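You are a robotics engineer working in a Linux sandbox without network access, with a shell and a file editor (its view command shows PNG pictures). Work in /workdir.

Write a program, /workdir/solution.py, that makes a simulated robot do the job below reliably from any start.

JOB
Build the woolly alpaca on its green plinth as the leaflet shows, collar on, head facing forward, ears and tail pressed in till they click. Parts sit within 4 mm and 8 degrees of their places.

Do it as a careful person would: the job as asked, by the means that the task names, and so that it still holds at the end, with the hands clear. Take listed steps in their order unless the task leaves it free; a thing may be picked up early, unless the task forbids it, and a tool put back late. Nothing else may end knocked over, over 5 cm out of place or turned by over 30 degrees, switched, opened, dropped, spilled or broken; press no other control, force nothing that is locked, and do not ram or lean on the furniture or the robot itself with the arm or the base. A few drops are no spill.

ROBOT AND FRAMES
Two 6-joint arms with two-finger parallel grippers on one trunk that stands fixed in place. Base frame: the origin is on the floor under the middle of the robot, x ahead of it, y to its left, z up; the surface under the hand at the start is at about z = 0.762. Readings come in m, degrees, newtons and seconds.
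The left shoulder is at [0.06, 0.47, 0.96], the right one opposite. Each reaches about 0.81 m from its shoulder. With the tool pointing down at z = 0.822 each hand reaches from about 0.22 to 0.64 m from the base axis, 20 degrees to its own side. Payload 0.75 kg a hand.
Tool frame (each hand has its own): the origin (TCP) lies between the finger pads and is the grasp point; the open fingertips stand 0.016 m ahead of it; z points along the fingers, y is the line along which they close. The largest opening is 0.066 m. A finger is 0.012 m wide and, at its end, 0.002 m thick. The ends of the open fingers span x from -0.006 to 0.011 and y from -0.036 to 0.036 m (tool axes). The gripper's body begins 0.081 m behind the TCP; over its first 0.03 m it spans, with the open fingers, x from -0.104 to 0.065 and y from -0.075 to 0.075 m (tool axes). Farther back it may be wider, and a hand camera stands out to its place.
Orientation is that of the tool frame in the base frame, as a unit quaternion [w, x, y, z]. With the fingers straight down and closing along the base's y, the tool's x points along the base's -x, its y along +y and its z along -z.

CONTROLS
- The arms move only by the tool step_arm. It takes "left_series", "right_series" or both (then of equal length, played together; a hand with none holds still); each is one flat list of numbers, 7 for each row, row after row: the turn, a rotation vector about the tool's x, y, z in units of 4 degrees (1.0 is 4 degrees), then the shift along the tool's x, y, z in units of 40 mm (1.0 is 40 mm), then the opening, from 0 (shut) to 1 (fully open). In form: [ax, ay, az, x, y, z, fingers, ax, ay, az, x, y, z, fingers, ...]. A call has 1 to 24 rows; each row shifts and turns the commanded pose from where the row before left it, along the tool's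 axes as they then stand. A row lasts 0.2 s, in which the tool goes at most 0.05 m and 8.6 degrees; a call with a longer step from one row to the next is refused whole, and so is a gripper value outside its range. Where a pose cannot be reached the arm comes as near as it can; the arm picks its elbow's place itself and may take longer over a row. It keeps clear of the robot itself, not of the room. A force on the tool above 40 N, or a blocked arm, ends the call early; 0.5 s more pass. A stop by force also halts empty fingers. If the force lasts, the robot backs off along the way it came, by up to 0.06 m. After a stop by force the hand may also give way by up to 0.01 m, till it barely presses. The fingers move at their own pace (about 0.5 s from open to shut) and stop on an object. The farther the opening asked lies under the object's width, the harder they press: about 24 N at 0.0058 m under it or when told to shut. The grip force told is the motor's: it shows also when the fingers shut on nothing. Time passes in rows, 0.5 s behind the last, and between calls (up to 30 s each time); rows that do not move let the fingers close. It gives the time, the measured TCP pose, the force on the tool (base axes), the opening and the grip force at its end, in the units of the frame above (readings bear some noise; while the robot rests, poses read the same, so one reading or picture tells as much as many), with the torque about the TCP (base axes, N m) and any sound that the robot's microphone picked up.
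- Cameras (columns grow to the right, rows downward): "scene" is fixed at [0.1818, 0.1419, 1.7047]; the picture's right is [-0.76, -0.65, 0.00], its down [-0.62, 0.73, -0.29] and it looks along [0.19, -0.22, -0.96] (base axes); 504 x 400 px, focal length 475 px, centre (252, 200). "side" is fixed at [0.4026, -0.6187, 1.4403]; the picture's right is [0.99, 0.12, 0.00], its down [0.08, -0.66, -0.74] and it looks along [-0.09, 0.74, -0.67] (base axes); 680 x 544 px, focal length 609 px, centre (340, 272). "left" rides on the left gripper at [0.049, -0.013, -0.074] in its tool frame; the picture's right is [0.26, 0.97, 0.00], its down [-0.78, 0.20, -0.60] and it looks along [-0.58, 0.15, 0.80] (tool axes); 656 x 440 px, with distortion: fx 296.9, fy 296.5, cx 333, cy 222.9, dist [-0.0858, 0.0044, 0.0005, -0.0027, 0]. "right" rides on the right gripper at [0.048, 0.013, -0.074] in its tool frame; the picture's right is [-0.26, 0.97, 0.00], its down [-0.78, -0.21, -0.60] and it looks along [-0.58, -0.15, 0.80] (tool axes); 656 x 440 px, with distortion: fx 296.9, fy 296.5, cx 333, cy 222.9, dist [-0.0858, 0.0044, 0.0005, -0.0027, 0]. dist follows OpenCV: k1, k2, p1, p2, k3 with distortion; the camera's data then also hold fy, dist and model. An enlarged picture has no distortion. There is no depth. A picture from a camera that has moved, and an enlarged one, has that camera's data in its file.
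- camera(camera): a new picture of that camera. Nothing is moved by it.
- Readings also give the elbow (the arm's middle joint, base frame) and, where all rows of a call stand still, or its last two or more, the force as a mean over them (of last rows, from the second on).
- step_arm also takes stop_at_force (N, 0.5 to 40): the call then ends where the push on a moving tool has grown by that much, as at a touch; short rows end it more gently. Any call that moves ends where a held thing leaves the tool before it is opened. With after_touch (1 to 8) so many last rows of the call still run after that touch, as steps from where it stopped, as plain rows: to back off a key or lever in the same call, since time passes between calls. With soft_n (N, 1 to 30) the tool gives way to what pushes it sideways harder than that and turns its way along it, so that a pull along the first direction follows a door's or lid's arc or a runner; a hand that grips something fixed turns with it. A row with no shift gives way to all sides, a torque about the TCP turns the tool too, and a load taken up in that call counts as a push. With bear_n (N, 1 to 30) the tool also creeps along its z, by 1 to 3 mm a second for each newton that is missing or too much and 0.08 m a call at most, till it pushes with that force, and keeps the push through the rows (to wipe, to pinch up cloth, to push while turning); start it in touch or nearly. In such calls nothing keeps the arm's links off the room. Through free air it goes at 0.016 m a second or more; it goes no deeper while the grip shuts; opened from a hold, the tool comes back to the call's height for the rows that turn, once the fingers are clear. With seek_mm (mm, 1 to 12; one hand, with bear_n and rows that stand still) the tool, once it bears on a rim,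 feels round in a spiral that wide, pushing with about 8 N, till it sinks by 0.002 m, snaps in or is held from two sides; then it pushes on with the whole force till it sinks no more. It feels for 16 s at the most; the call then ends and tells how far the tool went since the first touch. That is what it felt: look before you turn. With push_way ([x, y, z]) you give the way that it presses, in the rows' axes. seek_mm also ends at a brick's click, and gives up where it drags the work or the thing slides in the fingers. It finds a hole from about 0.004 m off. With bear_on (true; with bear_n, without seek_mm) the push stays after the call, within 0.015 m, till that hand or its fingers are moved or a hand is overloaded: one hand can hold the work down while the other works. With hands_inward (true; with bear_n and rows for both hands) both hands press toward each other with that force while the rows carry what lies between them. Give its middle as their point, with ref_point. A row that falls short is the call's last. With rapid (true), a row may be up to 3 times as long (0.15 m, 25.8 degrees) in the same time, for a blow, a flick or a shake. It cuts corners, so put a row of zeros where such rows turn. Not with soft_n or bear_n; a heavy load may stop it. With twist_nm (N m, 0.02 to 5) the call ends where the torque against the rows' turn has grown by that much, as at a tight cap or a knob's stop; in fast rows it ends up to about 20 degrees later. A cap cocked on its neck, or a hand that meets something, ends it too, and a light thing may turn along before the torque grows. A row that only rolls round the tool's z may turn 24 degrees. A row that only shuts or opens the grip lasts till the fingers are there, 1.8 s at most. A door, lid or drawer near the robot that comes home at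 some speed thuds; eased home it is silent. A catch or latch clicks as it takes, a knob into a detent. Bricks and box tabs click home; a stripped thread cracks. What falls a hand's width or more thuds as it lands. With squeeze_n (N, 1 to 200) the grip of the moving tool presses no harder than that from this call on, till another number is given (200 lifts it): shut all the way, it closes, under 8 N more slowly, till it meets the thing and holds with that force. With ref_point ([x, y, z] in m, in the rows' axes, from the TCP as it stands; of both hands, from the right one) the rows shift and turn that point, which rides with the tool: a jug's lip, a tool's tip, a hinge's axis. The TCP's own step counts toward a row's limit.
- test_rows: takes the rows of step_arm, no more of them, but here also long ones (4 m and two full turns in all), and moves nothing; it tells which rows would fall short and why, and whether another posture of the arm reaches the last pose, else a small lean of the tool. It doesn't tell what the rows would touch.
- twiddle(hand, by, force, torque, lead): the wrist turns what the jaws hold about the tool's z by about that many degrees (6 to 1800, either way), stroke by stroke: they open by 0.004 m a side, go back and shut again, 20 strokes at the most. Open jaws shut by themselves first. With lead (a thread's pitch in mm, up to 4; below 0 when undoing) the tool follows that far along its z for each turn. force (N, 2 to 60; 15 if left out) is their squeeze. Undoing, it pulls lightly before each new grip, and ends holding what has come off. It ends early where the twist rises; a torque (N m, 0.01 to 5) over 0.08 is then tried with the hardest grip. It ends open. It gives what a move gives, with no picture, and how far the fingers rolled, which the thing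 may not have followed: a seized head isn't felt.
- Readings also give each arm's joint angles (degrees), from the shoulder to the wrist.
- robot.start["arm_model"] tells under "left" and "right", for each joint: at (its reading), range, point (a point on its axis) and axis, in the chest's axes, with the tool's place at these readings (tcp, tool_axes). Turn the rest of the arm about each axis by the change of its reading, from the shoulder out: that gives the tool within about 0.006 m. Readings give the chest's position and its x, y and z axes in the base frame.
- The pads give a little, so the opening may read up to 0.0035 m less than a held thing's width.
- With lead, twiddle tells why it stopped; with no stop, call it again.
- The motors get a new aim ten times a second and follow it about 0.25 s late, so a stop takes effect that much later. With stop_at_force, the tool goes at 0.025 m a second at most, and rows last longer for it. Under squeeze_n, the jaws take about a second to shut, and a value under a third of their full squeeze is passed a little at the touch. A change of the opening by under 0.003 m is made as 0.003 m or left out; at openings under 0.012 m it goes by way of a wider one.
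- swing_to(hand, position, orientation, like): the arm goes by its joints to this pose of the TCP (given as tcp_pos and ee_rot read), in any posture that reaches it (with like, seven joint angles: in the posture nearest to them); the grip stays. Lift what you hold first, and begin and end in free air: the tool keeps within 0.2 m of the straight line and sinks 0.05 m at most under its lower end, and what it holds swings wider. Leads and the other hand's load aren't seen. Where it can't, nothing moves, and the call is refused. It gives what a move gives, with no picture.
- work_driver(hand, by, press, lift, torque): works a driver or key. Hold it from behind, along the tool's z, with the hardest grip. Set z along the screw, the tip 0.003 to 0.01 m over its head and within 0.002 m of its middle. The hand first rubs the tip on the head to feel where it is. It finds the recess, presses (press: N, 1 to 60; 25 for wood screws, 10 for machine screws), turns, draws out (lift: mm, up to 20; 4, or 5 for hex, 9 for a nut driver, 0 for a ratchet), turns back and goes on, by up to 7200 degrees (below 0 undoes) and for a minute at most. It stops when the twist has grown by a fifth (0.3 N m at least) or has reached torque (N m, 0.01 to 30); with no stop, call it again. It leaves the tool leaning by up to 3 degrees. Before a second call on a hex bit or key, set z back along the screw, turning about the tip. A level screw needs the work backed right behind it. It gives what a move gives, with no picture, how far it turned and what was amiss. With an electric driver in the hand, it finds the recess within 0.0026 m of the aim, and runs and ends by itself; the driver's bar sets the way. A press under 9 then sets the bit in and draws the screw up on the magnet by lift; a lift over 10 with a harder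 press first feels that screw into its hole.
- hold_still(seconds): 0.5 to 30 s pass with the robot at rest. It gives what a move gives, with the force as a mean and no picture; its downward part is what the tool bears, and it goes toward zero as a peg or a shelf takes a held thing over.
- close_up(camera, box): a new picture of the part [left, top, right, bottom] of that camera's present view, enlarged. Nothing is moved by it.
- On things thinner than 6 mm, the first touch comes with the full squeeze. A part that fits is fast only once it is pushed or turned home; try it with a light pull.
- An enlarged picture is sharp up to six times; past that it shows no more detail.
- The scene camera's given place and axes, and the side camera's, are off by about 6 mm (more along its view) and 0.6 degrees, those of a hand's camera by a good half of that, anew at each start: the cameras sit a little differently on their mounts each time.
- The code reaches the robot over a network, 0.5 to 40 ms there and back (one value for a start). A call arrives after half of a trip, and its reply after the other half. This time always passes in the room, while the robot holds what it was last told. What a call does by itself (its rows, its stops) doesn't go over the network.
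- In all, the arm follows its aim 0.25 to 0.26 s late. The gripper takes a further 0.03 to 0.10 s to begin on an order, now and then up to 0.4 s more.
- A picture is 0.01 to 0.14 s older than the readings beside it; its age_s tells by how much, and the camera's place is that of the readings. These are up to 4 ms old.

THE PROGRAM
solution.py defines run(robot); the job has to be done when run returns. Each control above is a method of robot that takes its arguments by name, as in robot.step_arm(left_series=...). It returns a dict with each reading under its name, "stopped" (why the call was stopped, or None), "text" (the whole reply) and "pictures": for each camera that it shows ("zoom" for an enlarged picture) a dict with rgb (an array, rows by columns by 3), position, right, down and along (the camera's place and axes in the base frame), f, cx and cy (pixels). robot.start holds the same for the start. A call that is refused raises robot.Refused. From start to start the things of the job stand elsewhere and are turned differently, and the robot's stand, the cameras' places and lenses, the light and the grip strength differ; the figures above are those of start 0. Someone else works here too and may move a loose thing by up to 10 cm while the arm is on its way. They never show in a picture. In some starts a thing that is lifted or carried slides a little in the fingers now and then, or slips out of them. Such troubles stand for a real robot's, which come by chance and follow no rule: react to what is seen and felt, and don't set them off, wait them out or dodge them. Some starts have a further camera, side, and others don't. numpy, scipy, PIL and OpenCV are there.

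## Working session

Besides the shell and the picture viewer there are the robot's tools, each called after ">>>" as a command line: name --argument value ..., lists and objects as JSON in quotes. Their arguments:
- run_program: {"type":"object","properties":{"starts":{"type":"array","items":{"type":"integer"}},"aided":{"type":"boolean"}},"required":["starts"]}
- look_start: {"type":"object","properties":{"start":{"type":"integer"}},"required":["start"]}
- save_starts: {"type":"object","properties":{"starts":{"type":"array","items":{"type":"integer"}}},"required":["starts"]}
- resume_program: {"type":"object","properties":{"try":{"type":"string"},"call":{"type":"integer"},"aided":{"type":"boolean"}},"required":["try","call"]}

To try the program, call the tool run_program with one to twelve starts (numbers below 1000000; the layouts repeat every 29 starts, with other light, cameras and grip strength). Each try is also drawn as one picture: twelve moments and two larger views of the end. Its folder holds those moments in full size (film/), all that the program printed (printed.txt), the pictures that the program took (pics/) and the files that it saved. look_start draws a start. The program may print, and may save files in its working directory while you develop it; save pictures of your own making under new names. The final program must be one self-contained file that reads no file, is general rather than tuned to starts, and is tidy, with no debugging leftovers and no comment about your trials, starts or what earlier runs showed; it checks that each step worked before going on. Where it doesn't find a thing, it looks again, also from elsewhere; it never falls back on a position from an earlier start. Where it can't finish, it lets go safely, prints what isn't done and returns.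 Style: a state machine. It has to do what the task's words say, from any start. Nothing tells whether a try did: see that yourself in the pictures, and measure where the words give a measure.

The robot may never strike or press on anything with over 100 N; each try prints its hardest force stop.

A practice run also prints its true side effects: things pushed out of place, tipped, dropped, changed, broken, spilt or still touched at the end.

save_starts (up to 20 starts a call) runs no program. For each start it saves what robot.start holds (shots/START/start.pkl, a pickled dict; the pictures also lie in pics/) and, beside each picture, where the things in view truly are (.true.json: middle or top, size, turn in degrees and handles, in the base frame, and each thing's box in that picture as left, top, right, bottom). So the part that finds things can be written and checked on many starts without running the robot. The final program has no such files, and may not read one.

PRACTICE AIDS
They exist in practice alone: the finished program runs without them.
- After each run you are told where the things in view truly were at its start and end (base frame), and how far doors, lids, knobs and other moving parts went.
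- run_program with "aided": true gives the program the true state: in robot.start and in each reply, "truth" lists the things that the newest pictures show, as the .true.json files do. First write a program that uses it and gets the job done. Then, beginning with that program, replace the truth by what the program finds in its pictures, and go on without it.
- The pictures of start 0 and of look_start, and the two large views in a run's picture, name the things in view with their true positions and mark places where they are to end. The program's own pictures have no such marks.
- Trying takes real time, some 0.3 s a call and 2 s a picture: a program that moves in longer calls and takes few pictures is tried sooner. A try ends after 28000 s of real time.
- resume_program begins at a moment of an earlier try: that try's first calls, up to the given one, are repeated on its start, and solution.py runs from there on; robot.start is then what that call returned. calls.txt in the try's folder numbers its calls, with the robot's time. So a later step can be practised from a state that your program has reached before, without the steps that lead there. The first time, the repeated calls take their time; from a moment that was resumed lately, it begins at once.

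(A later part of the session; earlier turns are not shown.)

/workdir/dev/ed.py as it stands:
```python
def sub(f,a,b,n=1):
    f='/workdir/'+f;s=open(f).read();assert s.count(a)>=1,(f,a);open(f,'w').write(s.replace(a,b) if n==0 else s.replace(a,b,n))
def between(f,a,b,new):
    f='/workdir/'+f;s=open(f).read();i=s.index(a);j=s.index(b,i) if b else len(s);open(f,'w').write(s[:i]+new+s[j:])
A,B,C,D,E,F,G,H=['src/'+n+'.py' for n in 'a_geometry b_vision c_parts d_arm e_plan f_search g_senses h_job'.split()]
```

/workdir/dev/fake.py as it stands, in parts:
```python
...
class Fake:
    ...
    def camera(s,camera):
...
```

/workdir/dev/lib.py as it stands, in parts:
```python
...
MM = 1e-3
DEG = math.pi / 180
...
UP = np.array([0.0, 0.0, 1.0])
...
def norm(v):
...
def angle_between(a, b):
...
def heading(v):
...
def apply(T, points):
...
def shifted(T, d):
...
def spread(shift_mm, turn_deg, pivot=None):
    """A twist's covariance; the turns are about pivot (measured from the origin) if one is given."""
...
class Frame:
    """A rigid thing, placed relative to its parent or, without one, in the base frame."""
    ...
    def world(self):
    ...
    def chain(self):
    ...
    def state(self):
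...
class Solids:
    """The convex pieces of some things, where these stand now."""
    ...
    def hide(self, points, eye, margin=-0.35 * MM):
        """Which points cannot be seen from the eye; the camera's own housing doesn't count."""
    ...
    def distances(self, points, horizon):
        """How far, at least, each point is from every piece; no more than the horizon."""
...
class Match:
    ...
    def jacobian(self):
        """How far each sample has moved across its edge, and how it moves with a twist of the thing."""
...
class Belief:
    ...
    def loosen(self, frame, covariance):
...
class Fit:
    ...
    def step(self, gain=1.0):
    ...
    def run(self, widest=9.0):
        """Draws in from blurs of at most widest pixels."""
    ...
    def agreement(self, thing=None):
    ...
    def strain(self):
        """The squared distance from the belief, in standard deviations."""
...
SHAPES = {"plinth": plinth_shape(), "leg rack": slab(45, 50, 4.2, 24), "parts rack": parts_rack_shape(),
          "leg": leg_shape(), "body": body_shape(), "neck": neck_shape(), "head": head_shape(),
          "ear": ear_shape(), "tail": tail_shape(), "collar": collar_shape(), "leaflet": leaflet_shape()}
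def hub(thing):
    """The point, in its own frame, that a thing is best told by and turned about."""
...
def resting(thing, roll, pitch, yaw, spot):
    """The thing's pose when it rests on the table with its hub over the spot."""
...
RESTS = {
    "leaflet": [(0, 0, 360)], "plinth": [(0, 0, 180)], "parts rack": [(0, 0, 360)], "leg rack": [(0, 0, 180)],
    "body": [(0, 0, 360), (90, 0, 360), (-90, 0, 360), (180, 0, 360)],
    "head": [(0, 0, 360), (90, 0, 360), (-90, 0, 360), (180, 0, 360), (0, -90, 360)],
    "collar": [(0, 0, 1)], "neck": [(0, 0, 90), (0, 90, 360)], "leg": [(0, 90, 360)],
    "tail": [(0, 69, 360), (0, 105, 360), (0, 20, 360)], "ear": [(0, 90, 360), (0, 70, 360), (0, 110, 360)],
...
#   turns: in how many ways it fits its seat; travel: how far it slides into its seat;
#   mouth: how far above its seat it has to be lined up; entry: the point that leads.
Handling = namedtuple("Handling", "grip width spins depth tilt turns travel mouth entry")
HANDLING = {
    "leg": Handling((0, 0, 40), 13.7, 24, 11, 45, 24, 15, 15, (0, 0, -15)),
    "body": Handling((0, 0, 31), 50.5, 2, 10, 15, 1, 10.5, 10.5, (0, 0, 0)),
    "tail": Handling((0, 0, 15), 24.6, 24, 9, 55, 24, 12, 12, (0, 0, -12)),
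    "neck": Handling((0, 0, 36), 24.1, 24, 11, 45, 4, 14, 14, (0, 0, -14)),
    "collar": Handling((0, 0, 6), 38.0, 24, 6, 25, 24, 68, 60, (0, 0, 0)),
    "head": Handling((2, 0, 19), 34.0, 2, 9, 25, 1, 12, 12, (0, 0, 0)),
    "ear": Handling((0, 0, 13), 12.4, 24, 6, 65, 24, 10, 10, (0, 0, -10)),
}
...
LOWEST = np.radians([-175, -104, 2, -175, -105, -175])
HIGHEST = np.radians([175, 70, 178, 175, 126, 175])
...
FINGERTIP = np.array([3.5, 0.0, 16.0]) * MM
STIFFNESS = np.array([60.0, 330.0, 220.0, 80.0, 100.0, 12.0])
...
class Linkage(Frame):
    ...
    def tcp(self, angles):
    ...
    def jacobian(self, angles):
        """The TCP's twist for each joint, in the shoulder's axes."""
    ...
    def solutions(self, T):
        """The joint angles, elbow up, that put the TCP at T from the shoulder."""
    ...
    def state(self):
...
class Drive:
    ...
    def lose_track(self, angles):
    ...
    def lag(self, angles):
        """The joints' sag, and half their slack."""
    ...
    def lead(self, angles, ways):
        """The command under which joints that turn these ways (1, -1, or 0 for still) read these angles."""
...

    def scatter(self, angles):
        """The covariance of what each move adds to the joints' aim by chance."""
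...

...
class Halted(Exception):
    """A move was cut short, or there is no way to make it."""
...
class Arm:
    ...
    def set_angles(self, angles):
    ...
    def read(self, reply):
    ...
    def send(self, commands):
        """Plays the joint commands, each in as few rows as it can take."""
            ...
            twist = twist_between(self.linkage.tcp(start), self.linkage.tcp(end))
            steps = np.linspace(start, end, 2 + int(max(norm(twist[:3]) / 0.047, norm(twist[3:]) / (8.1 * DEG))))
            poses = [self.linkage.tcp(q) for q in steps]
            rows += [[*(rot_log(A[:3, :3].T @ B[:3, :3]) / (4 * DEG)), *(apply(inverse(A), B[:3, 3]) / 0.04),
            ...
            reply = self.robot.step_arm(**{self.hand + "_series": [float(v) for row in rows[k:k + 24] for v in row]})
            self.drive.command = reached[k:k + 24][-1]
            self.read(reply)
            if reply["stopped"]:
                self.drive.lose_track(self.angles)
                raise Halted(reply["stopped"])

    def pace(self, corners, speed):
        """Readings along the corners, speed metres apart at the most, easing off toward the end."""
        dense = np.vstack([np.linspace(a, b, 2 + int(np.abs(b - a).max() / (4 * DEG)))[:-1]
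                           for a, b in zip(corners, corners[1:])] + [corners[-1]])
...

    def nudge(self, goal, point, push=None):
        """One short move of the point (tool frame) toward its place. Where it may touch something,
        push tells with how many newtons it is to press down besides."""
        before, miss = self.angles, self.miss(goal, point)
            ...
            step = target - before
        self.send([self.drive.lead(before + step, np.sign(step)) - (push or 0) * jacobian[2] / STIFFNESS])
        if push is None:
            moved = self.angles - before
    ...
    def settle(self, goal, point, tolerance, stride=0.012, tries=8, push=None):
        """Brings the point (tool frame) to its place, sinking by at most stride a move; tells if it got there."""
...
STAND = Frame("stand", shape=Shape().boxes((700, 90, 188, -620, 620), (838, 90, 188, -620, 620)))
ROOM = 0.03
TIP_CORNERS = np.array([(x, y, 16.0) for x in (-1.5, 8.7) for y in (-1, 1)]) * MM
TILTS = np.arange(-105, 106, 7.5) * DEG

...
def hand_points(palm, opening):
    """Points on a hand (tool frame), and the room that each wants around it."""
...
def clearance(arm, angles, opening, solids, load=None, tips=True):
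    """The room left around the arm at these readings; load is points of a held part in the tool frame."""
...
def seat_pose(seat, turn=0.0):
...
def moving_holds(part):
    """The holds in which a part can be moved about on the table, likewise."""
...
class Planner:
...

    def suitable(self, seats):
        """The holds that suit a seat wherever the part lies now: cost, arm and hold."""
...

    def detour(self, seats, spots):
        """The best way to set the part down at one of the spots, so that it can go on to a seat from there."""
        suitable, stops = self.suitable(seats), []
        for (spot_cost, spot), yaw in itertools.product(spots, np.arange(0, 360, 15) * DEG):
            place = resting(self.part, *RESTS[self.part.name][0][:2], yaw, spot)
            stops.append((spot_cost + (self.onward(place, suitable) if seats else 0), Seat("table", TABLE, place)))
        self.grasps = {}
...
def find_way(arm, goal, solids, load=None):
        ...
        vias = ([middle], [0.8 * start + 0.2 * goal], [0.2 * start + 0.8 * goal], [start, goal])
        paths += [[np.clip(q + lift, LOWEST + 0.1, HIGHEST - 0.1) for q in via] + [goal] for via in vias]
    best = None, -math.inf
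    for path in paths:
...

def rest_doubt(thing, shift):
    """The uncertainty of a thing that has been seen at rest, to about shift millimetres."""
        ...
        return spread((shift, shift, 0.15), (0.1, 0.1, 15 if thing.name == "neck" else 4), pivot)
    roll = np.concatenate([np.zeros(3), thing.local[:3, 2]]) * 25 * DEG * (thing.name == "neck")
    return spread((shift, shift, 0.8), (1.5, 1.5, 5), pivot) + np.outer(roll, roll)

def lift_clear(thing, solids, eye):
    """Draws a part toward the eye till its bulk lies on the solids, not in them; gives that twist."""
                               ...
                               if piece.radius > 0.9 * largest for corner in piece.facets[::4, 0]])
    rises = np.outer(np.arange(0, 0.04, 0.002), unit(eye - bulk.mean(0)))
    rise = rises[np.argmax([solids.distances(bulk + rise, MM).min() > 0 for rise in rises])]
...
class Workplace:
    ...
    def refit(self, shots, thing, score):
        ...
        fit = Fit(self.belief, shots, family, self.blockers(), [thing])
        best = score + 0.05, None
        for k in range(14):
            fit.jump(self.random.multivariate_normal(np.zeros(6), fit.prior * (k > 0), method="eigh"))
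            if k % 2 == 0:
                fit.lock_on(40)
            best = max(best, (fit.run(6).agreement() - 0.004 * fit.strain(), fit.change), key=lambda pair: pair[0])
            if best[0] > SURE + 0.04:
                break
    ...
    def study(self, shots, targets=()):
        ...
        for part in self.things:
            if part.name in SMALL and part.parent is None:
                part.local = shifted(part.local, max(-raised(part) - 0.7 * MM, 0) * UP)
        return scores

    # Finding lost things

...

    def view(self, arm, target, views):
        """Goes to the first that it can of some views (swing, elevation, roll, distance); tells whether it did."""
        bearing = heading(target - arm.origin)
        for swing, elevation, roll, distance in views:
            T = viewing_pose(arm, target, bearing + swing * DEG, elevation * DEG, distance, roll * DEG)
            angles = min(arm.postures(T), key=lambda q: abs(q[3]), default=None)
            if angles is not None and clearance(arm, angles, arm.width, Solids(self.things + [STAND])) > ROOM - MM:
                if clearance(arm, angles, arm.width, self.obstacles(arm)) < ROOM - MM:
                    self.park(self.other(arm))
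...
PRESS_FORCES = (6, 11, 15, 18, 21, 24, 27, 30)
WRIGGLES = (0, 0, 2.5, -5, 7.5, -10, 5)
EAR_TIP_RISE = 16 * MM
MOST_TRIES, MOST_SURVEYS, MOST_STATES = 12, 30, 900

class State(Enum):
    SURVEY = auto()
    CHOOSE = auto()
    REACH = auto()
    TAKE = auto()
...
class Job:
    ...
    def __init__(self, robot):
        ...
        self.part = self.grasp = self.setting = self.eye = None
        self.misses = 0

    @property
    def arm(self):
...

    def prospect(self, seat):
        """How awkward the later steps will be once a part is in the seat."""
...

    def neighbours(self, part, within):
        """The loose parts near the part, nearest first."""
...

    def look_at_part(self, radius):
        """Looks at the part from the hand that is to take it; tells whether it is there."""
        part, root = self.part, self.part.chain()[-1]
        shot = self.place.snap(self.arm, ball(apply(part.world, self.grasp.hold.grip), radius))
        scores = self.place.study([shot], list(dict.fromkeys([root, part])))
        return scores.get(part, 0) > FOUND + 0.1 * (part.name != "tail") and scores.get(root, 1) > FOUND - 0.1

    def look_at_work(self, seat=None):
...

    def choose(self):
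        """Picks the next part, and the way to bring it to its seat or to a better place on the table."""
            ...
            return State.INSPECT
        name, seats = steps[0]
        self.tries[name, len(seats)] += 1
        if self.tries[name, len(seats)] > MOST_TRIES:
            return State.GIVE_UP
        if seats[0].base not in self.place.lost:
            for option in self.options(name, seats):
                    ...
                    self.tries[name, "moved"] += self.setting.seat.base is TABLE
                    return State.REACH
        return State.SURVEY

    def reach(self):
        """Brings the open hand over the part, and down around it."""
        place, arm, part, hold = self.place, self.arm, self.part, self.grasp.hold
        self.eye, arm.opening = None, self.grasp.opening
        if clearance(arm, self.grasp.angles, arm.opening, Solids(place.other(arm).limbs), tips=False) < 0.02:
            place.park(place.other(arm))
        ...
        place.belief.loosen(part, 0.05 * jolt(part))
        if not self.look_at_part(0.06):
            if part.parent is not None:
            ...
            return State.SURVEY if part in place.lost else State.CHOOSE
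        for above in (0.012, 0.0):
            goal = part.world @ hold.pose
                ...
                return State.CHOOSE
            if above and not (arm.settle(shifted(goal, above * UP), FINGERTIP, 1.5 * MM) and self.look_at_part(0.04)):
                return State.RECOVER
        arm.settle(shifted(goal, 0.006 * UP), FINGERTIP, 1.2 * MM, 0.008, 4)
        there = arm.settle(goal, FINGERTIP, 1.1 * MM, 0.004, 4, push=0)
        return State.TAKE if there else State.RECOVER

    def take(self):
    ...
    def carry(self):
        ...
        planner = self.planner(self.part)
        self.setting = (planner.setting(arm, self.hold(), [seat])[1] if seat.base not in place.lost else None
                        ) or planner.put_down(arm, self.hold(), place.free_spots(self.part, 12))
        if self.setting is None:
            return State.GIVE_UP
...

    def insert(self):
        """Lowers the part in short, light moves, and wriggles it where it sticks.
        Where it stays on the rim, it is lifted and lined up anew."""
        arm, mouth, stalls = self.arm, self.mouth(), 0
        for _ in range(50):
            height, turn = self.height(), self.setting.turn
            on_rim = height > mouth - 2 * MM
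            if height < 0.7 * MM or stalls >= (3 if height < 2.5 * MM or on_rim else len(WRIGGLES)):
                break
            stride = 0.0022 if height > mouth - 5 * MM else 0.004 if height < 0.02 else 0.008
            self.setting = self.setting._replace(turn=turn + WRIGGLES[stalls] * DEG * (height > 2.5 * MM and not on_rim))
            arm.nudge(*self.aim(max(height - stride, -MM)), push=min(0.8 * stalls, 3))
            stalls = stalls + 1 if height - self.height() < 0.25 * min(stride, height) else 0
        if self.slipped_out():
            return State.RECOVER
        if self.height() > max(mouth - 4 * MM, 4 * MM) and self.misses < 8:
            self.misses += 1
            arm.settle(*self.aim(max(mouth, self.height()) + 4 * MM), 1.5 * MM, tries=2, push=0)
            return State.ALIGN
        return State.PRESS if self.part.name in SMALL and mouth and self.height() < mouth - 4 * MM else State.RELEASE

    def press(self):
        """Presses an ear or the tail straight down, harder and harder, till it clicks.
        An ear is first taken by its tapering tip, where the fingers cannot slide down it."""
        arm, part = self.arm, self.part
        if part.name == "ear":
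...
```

```bash
cd /workdir && cp -r src old/src_016 && cat > /tmp/e3.py <<'E'
exec(open('/workdir/dev/ed.py').read())
# --- arm
sub(D,'''            steps = np.linspace(start, end, 2 + int(max(norm(twist[:3]) / 0.047, norm(twist[3:]) / (8.1 * DEG))))
''','''            length = max(norm(twist[:3]) / 0.047, norm(twist[3:]) / (8.1 * DEG), np.abs(end - start).max() / (14 * DEG))
            steps = np.linspace(start, end, 2 + int(length))
''')
sub(D,'''            self.drive.command = reached[k:k + 24][-1]
            self.read(reply)
            if reply["stopped"]:
                self.drive.lose_track(self.angles)
                raise Halted(reply["stopped"])
''','''            self.read(reply)
            last = reached[k:k + 24][-1]
            self.drive.command = min([last] + self.linkage.solutions(self.linkage.tcp(last)),
                                     key=lambda q: norm(q - self.angles))
            if reply["stopped"] or any("out of reach" in key for key in reply):
                self.drive.lose_track(self.angles)
                raise Halted(reply["stopped"] or "out of reach")
''')
sub(D,'''    def scatter(self, angles):''','''    def urge(self, angles, ways):
        """The further lead for joints that stick, so that they already trail these ways by more than their slack."""
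        sag, slack = self.lag(angles)
        return ways * np.clip(ways * (self.command + sag - angles) - slack - 0.1 * DEG, 0, 0.5 * DEG)

    def scatter(self, angles):''')
sub(D,'''    def nudge(self, goal, point, push=None):
        """One short move of the point (tool frame) toward its place. Where it may touch something,
        push tells with how many newtons it is to press down besides."""''','''    def nudge(self, goal, point, push=None):
        """One short move of the point (tool frame) toward its place. Where it may touch something, push is given:
        with how many newtons it is to press down besides, or zero."""''')
sub(D,'''        self.send([self.drive.lead(before + step, np.sign(step)) - (push or 0) * jacobian[2] / STIFFNESS])
''','''        more = -push * jacobian[2] / STIFFNESS if push else self.drive.urge(before, np.sign(step))
        self.send([self.drive.lead(before + step, np.sign(step)) + more])
''')
# --- parts
sub(C,'''#   mouth: how far above its seat it has to be lined up; entry: the point that leads.
Handling = namedtuple("Handling", "grip width spins depth tilt turns travel mouth entry")''','''#   mouth: how far above its seat it has to be lined up; entry: the point that leads;
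#   wriggle: how far it may be turned to and fro where it sticks.
Handling = namedtuple("Handling", "grip width spins depth tilt turns travel mouth entry wriggle")''')
for a,w in(('15, (0, 0, -15)',5),('10.5, (0, 0, 0)',1),('12, (0, 0, -12)',4),('14, (0, 0, -14)',9),('60, (0, 0, 0)',6),('12, 12, (0, 0, 0)',7),('10, (0, 0, -10)',4)):
    sub(C,a+'),',a+', %d),'%w)
# --- plan
sub(E,'''        paths += [[np.clip(q + lift, LOWEST + 0.1, HIGHEST - 0.1) for q in via] + [goal] for via in vias]
''','''        paths += [[np.clip(q + lift, np.minimum(q, FOLDED[0]), np.maximum(q, FOLDED[1])) for q in via] + [goal]
                  for via in vias]
''')
sub(E,'''TILTS = np''','''FOLDED = np.radians([(-35, -43, 0, 0, 0, 0), (0, 0, 124, 0, 0, 0)])
TILTS = np''')
sub(E,'''    def suitable(self, seats):''','''    def easiest(self, limit):
        """The cost of the easiest way to lift the part, or the limit."""
        for cost, arm, _, hold, angles in self.reachable(moving_holds(self.part)):
            if cost < limit:
                limit = min(limit, cost + self.try_grasp(arm, hold, angles)[0])
        return limit

    def suitable(self, seats):''')
sub(E,'''    def detour(self, seats, spots):
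        """The best way to set the part down at one of the spots, so that it can go on to a seat from there."""
        suitable, stops = self.suitable(seats), []''','''    def detour(self, seats, spots, later=None):
        """The best way to set the part down at one of the spots, so that it can go on to a seat from there:
        now, or among the things that a later planner knows."""
        later = later or self
        suitable, stops = later.suitable(seats), []''')
sub(E,"(self.onward(place, suitable) if seats","(later.onward(place, suitable) if seats")
# --- search
between(F,'def rest_doubt','    roll = np.conc','''def lies_flat(part):
    """Whether an ear or the tail lies on the bare table as it usually does."""
    return raised(part) < 1.5 * MM and abs(angle_between(part.world[:3, 2], UP) / DEG - RESTS[part.name][0][1]) < 6


def rest_doubt(thing, shift):
    """The uncertainty of a thing that has been seen at rest, to about shift millimetres."""
    pivot = thing.local[:3, :3] @ hub(thing)
    if thing.name in SMALL and lies_flat(thing):
        return spread((shift, shift, 0.25), (1, 1, 9), pivot)
    if thing.name in SMALL:
        return without_spin(thing, spread((shift, shift, 0.4 if raised(thing) < 1.5 * MM else 2), 9, pivot))
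    if thing.local[2, 2] > 0.99:
        return spread((shift, shift, 0.15), (0.1, 0.1, 4 + 0.45 * shift * (thing.name == "neck")), pivot)
''')
between(F,'def lift_clear','    rises = np.outer','''def bulk_of(thing):
    """Points well inside the thing's largest pieces."""
    largest = max(piece.radius for piece in thing.shape.pieces)
    return apply(thing.world, [piece.centre + 0.7 * (corner - piece.centre) for piece in thing.shape.pieces
                               if piece.radius > 0.9 * largest for corner in piece.facets[::4, 0]])


def lift_clear(thing, solids, eye):
    """Draws a part toward the eye till its bulk lies on the solids, not in them; gives that twist."""
    bulk = bulk_of(thing)
''')
# --- senses
sub(G,'''        best = score + 0.05, None
''','''        best = score + 0.05, None
        firm = Solids([t for t in self.things if t.name in FLAT and t not in family and thing.parent is None])
''')
sub(G,'''            best = max(best, (fit.run(6).agreement() - 0.004 * fit.strain(), fit.change), key=lambda pair: pair[0])
            if best[0] > SURE + 0.04:''','''            merit = fit.run(6).agreement() - 0.004 * fit.strain()
            if merit > best[0] and firm.distances(bulk_of(thing), MM).min() > -1.5 * MM:
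                best = merit, fit.change
            if best[0] > SURE + 0.04:''')
sub(G,'''            if part.name in SMALL and part.parent is None:
                part.local = shifted''','''            if part.name in SMALL and part.parent is None:
                if lies_flat(part):
                    yaw, spot = heading(part.world[:3, 2]), apply(part.world, hub(part))
                    part.local = resting(part, *RESTS[part.name][0][:2], yaw, spot)
                part.local = shifted''')
# --- job
sub(H,'WRIGGLES = (0, 0, 2.5, -5, 7.5, -10, 5)','WRIGGLES = (0, 0, 1 / 3, -1 / 3, 2 / 3, -2 / 3, 1, -1)')
sub(H,'MOST_TRIES, MOST_SURVEYS, MOST_STATES = 12, 30, 900','MOST_MISSES, MOST_TRIES, MOST_SURVEYS, MOST_STATES = 6, 14, 30, 900')
sub(H,'''    CHOOSE = auto()
''','''    FORESEE = auto()
    EXAMINE = auto()
    CHOOSE = auto()
''')
sub(H,'''        self.misses = 0

''','''        self.misses, self.within_reach = 0, {}

''')
between(H,'    def prospect(self','    def neighbours','''    def stages(self, seat):
        """Supposes a part in the seat. Gives for each later one how awkward its seat is, that seat, and its planner."""
        things = [t for t in self.place.things if t.name not in HANDLING or t in self.seated]
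        built = {seat.name: Frame(seat.name, seat.local, seat.base, SHAPES[seat.name])}
        things.append(built[seat.name])
        for name, seats in self.open_steps():
            seats = [s._replace(base=built.get(s.base.name, s.base)) for s in seats
                     if name != "leg" and (name != seat.name or norm((s.local - seat.local)[:3, 3]) > MM)]
            while seats:
                planner = Planner(Frame(name, shape=SHAPES[name]), things, self.place.arms)
                costs = [min((option[0] for option in planner.suitable([s])), default=10) for s in seats]
                hardest = seats.pop(int(np.argmax(costs)))
                yield max(costs), hardest, list(things)
                built[name] = Frame(name, hardest.local, hardest.base, SHAPES[name])
                things.append(built[name])

    def ranked(self, name, seats):
        """The seats, those first that leave the most room for what comes later."""
        if name == "leg":
            source = np.mean([middle(t) for t in self.loose(name)], axis=0)
            shoulder = min((arm.origin for arm in self.place.arms), key=lambda origin: norm(origin - source))
            return sorted(seats, key=lambda seat: -norm(seat_pose(seat)[:3, 3] - shoulder))
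        return sorted(seats, key=lambda seat: sum(stage[0] for stage in self.stages(seat)) if len(seats) > 1 else 0)

    def uncertain(self, step):
        """The parts for later steps that are not known to stay within reach while the alpaca grows."""
        return [t for t in self.place.things if t.name in HANDLING and t.name not in ("leg", "body", step)
                and t.parent is None and self.tries[t, step] < 2
                and (t not in self.within_reach or norm(middle(t) - self.within_reach[t]) > 0.008)]

''')
sub(H,"Gives for each later one how awkward its seat is, that seat, and its planner.","Gives for each later one how awkward its seat is, that seat, and what stands then.")
sub(H,'''    def look_at_part(self, radius):
        """Looks at the part from the hand that is to take it; tells whether it is there."""
        part, root = self.part, self.part.chain()[-1]
        shot = self.place.snap(self.arm, ball(apply(part.world, self.grasp.hold.grip), radius))
        scores = self.place.study([shot], list(dict.fromkeys([root, part])))
        return scores.get(part, 0) > FOUND + 0.1 * (part.name != "tail") and scores.get(root, 1) > FOUND - 0.1
''','''    def look_at_part(self, arm, radius):
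        """Looks at the part from a hand; tells whether it is there."""
        part, root = self.part, self.part.chain()[-1]
        shot = self.place.snap(arm, ball(apply(part.world, hub(part)), radius))
        scores = self.place.study([shot], list(dict.fromkeys([root, part])))
        return scores.get(part, 0) > FOUND + 0.1 * (part.name != "tail") and scores.get(root, 1) > FOUND - 0.1

    def look_around(self, arm):
        """Searches around the place where the part has turned out not to be; gives the next state."""
        place, part, spot = self.place, self.part, apply(self.part.world, hub(self.part))
        if part.parent is not None:
            return State.SURVEY
        place.mirages.append((part.name, spot))
        place.lose(part)
        place.find_lost(place.snap(arm, ball(spot, 0.2)))
        return State.SURVEY if part in place.lost else State.CHOOSE
''')
sub(H,'''    def choose(self):''','''    def foresee(self):
        """Moves a loose part now, if the grown alpaca would keep the hands from it when its turn comes."""
        steps = self.open_steps()
        seat = self.ranked(*next(step for step in steps if step[0] != "leg"))[0]
        stages = {stage[1].name: stage[1:] for stage in self.stages(seat)}
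        for part in self.uncertain(steps[0][0]):
            self.tries[part, steps[0][0]] += 1
            seat, things = stages.get(part.name, (None, []))
            later = Planner(part, things, self.place.arms)
            if seat is None or self.burden(part) or later.easiest(7) < 7:
                self.within_reach[part] = middle(part)
                continue
            self.part = part
            if not self.tries[part, "examined"]:
                return State.EXAMINE
            _, grasp, setting = self.planner(part).detour([seat], self.place.free_spots(part), later)
            if grasp:
                self.grasp, self.setting = grasp, setting
                return State.REACH
        return State.CHOOSE

    def examine(self):
        """Looks closely at a part that seems hard to take; it may not lie as it was seen from afar."""
        place, part = self.place, self.part
        self.tries[part, "examined"] += 1
        arms = sorted(place.arms, key=lambda arm: norm(middle(part) - arm.origin))
        views = [(swing, elevation, 0, 0.2) for elevation in (75, 62, 50) for swing in (0, 25, -25)]
        for arm in arms if self.tries[part, "examined"] % 2 else arms[::-1]:
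            if place.view(arm, middle(part), views, part):
                place.belief.loosen(part, 0.3 * jolt(part))
                return State.CHOOSE if self.look_at_part(arm, 0.06) else self.look_around(arm)
        return State.SURVEY

    def choose(self):''')
sub(H,'''        name, seats = steps[0]
        self.tries[name, len(seats)] += 1
''','''        name, seats = steps[0]
        if seats[0].base not in self.place.lost and self.uncertain(name):
            return State.FORESEE
        self.tries[name, len(seats)] += 1
''')
sub(H,'''                    return State.REACH
        return State.SURVEY

    def reach''','''                    return State.REACH
        parts = [t for t in self.loose(name) if t not in self.place.lost]
        if not parts or self.tries[name, len(seats)] % 2 == 0:
            return State.SURVEY
        self.part = min(parts, key=lambda part: self.tries[part, "examined"])
        return State.EXAMINE

    def reach''')
between(H,'        if not self.look_at_part(0.06):','        for above in (0.012','''        if not self.look_at_part(arm, 0.06):
            return self.look_around(arm)
''')
sub(H,'''            if above and not (arm.settle(shifted(goal, above * UP), FINGERTIP, 1.5 * MM) and self.look_at_part(0.04)):
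                return State.RECOVER
''','''            if above and not (arm.settle(shifted(goal, above * UP), FINGERTIP, 1.5 * MM)
                              and self.look_at_part(arm, 0.04)):
                return State.RECOVER
''')
sub(H,'''        there = arm.settle(goal, FINGERTIP, 1.1 * MM, 0.004, 4, push=0)
        return State.TAKE if there else State.RECOVER
''','''        arm.settle(goal, FINGERTIP, 1.1 * MM, 0.004, 3, push=0)
        miss = arm.miss(goal, FINGERTIP)
        return State.TAKE if norm(miss[:2]) < 2.7 * MM and miss[2] > -4.5 * MM else State.RECOVER
''')
sub(H,'''        self.setting = (planner.setting(arm, self.hold(), [seat])[1] if seat.base not in place.lost else None
                        ) or planner.put_down(arm, self.hold(), place.free_spots(self.part, 12))
''','''        seats = [seat] if seat.base not in place.lost and self.misses <= MOST_MISSES else []
        self.setting = (planner.setting(arm, self.hold(), seats)[1]
                        or planner.put_down(arm, self.hold(), place.free_spots(self.part, 12)))
''')
between(H,'    def insert(self)','    def press(self)','''    def insert(self):
        """Lowers the part in short, light moves, and wriggles it where it sticks. Where it stays on the rim, it is
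        lifted and lined up anew; one that stands firm in the mouth is let go, to settle by itself."""
        arm, mouth, stalls, turn = self.arm, self.mouth(), 0, self.setting.turn
        for _ in range(50):
            height = self.height()
            wriggle = HANDLING[self.part.name].wriggle * DEG * (2.5 * MM < height < mouth - 1.2 * MM)
            if height < 0.7 * MM or stalls >= (len(WRIGGLES) if wriggle else 3):
                break
            stride = 0.0022 if height > mouth - 5 * MM else 0.004 if height < 0.02 else 0.008
            turn = turn if stalls else self.setting.turn
            self.setting = self.setting._replace(turn=turn + WRIGGLES[stalls] * wriggle)
            arm.nudge(*self.aim(max(height - stride, -MM)), push=min(0.01 + 0.8 * stalls, 3))
            stalls = stalls + 1 if height - self.height() < 0.25 * min(stride, height) else 0
        self.setting = self.setting._replace(turn=turn if stalls else self.setting.turn)
        if self.slipped_out():
            return State.RECOVER
        firm = self.part.name in ("neck", "body", "head") and self.misses >= 2
        if mouth and self.height() > mouth - (1.2 * MM if firm else 4 * MM):
            self.misses += 1
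            arm.settle(*self.aim(max(mouth, self.height()) + 4 * MM), 1.5 * MM, tries=2, push=0)
            return State.ALIGN if self.misses <= MOST_MISSES else State.CARRY
        return State.PRESS if self.part.name in SMALL and mouth else State.RELEASE

''')
sub(G,'''    def view(self, arm, target, views):
        """Goes to the first that it can of some views (swing, elevation, roll, distance); tells whether it did."""
        bearing = heading(target - arm.origin)
''','''    def view(self, arm, target, views, thing=None):
        """Goes to the first that it can of some views (swing, elevation, roll, distance) of the target, and from
        which nothing hides the thing there; tells whether it did."""
        bearing = heading(target - arm.origin)
        screens = Solids([t for t in self.things if thing not in (None, t) and t.name not in FLAT])
''')
sub(G,'''            if angles is not None and clearance(arm, angles, arm.width, Solids(self.things + [STAND])) > ROOM - MM:
''','''            if angles is None or screens.hide(ball(target, 0.01), (T @ arm.camera.local)[:3, 3]).any():
                continue
            if clearance(arm, angles, arm.width, Solids(self.things + [STAND])) > ROOM - MM:
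''')
E
python3 /tmp/e3.py && cat > /tmp/a.py <<'E'
exec(open('/workdir/dev/rs.py').read())
for st in (0,1,2,5,6,7,8,9):
    n=snaps(16,st);n=[k for k in n if k>40][0]
    job,w,shots,targets=restore(16,st,n);t0=time.time()
    for a in w.arms: a.set_angles(PARKED)
    steps=job.open_steps();seat=job.ranked(*steps[1])[0]
    stages={s[1].name:s[1:] for s in job.stages(seat)};t1=time.time()
    o=[]
    for p in job.uncertain('leg'):
        later=Planner(p,stages[p.name][1],w.arms);e=later.easiest(12);o.append('%s %.1f'%(p.name,e))
        if e>=7:
            c,g,s=job.planner(p).detour([stages[p.name][0]],w.free_spots(p),later);o.append('(move %.1f %s)'%(c,g and (s.seat.local[:3,3]/MM).round()))
    print(st,o,'%.1f %.1f'%(t1-t0,time.time()-t1))
E
python3 /tmp/a.py
```

```text
0 ['head 0.2', 'collar 0.1', 'neck 0.2', 'tail 2.5', 'ear 0.9', 'ear 0.1'] 10.8 1.0
1 ['head 0.1', 'collar 0.1', 'neck 0.2', 'tail 2.6', 'ear 0.1', 'ear 0.0'] 12.6 1.1
2 ['head 0.1', 'collar 0.1', 'neck 0.2', 'tail 0.2', 'ear 12.0', '(move 3.9 [280.  13. 768.])', 'ear 0.9'] 11.2 3.9
5 ['head 0.1', 'collar 0.1', 'neck 0.2', 'tail 2.6', 'ear 0.2', 'ear 0.2'] 12.3 1.5
6 ['head 0.8', 'collar 0.1', 'neck 0.2', 'tail 0.5', 'ear 1.7', 'ear 12.0', '(move 16.0 None)'] 15.2 7.7
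7 ['head 0.2', 'collar 0.1', 'neck 0.5', 'tail 0.5', 'ear 0.2', 'ear 0.1'] 15.8 0.8
8 ['head 12.0', '(move 3.8 [ 319. -159.  762.])', 'collar 0.1', 'neck 0.3', 'tail 0.0', 'ear 0.2', 'ear 0.4'] 14.1 1.7
9 ['head 0.2', 'collar 0.1', 'neck 0.3', 'tail 0.0', 'ear 0.6', 'ear 12.0', '(move 16.0 None)'] 14.3 5.4
```

```bash
cd /workdir && cat > /tmp/a.py <<'E'
exec(open('/workdir/dev/rs.py').read())
st=9
n=snaps(16,st);n=[k for k in n if k>40][0]
job,w,shots,targets=restore(16,st,n)
for a in w.arms: a.set_angles(PARKED)
p=w.named('ear')[1];print(apply(p.world,hub(p))/MM,np.degrees(heading(p.world[:3,2])),raised(p)/MM,[(x['centre'],x['yaw']) for x in job.truth if 'ear' in x['name']])
P=job.planner(p);print(P.easiest(16))
H=P.reachable(moving_holds(p));print(len(H))
for c,arm,k,hold,ang in H[:60:3]:
    T=p.world@hold.pose;o=(hold.width+9)*MM
    pts,wanted=hand_points(arm.tool.shape,round(o,3));W=apply(T,pts)
    print('%.1f'%c,arm.hand,hold.width,np.degrees(ang).round(),'%.1f'%P.try_grasp(arm,hold,ang)[0],[(t.name,round((Solids([t]).distances(W,.02)-wanted).min()/MM,1)) for t in w.things if (Solids([t]).distances(W,.02)-wanted).min()<.003])
print([(round(c,1),(s/MM).round()) for c,s in w.free_spots(p)])
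E
python3 /tmp/a.py
```

```text
[523.58  54.87 768.1 ] -46.971776712100336 -0.09664194285343222 [([0.516, 0.058, 0.768], -46.0), ([0.27, -0.042, 0.779], 98.0)]
16
0
[(np.float64(0.4), array([290.,  40., 770.])), (np.float64(0.5), array([ 350., -190.,  770.])), (np.float64(1.4), array([510., -30., 770.])), (np.float64(1.6), array([ 440., -170.,  770.])), (np.float64(1.7), array([510.,  40., 770.])), (np.float64(1.8), array([ 300., -120.,  770.])), (np.float64(2.4), array([330., -20., 770.]))]
```

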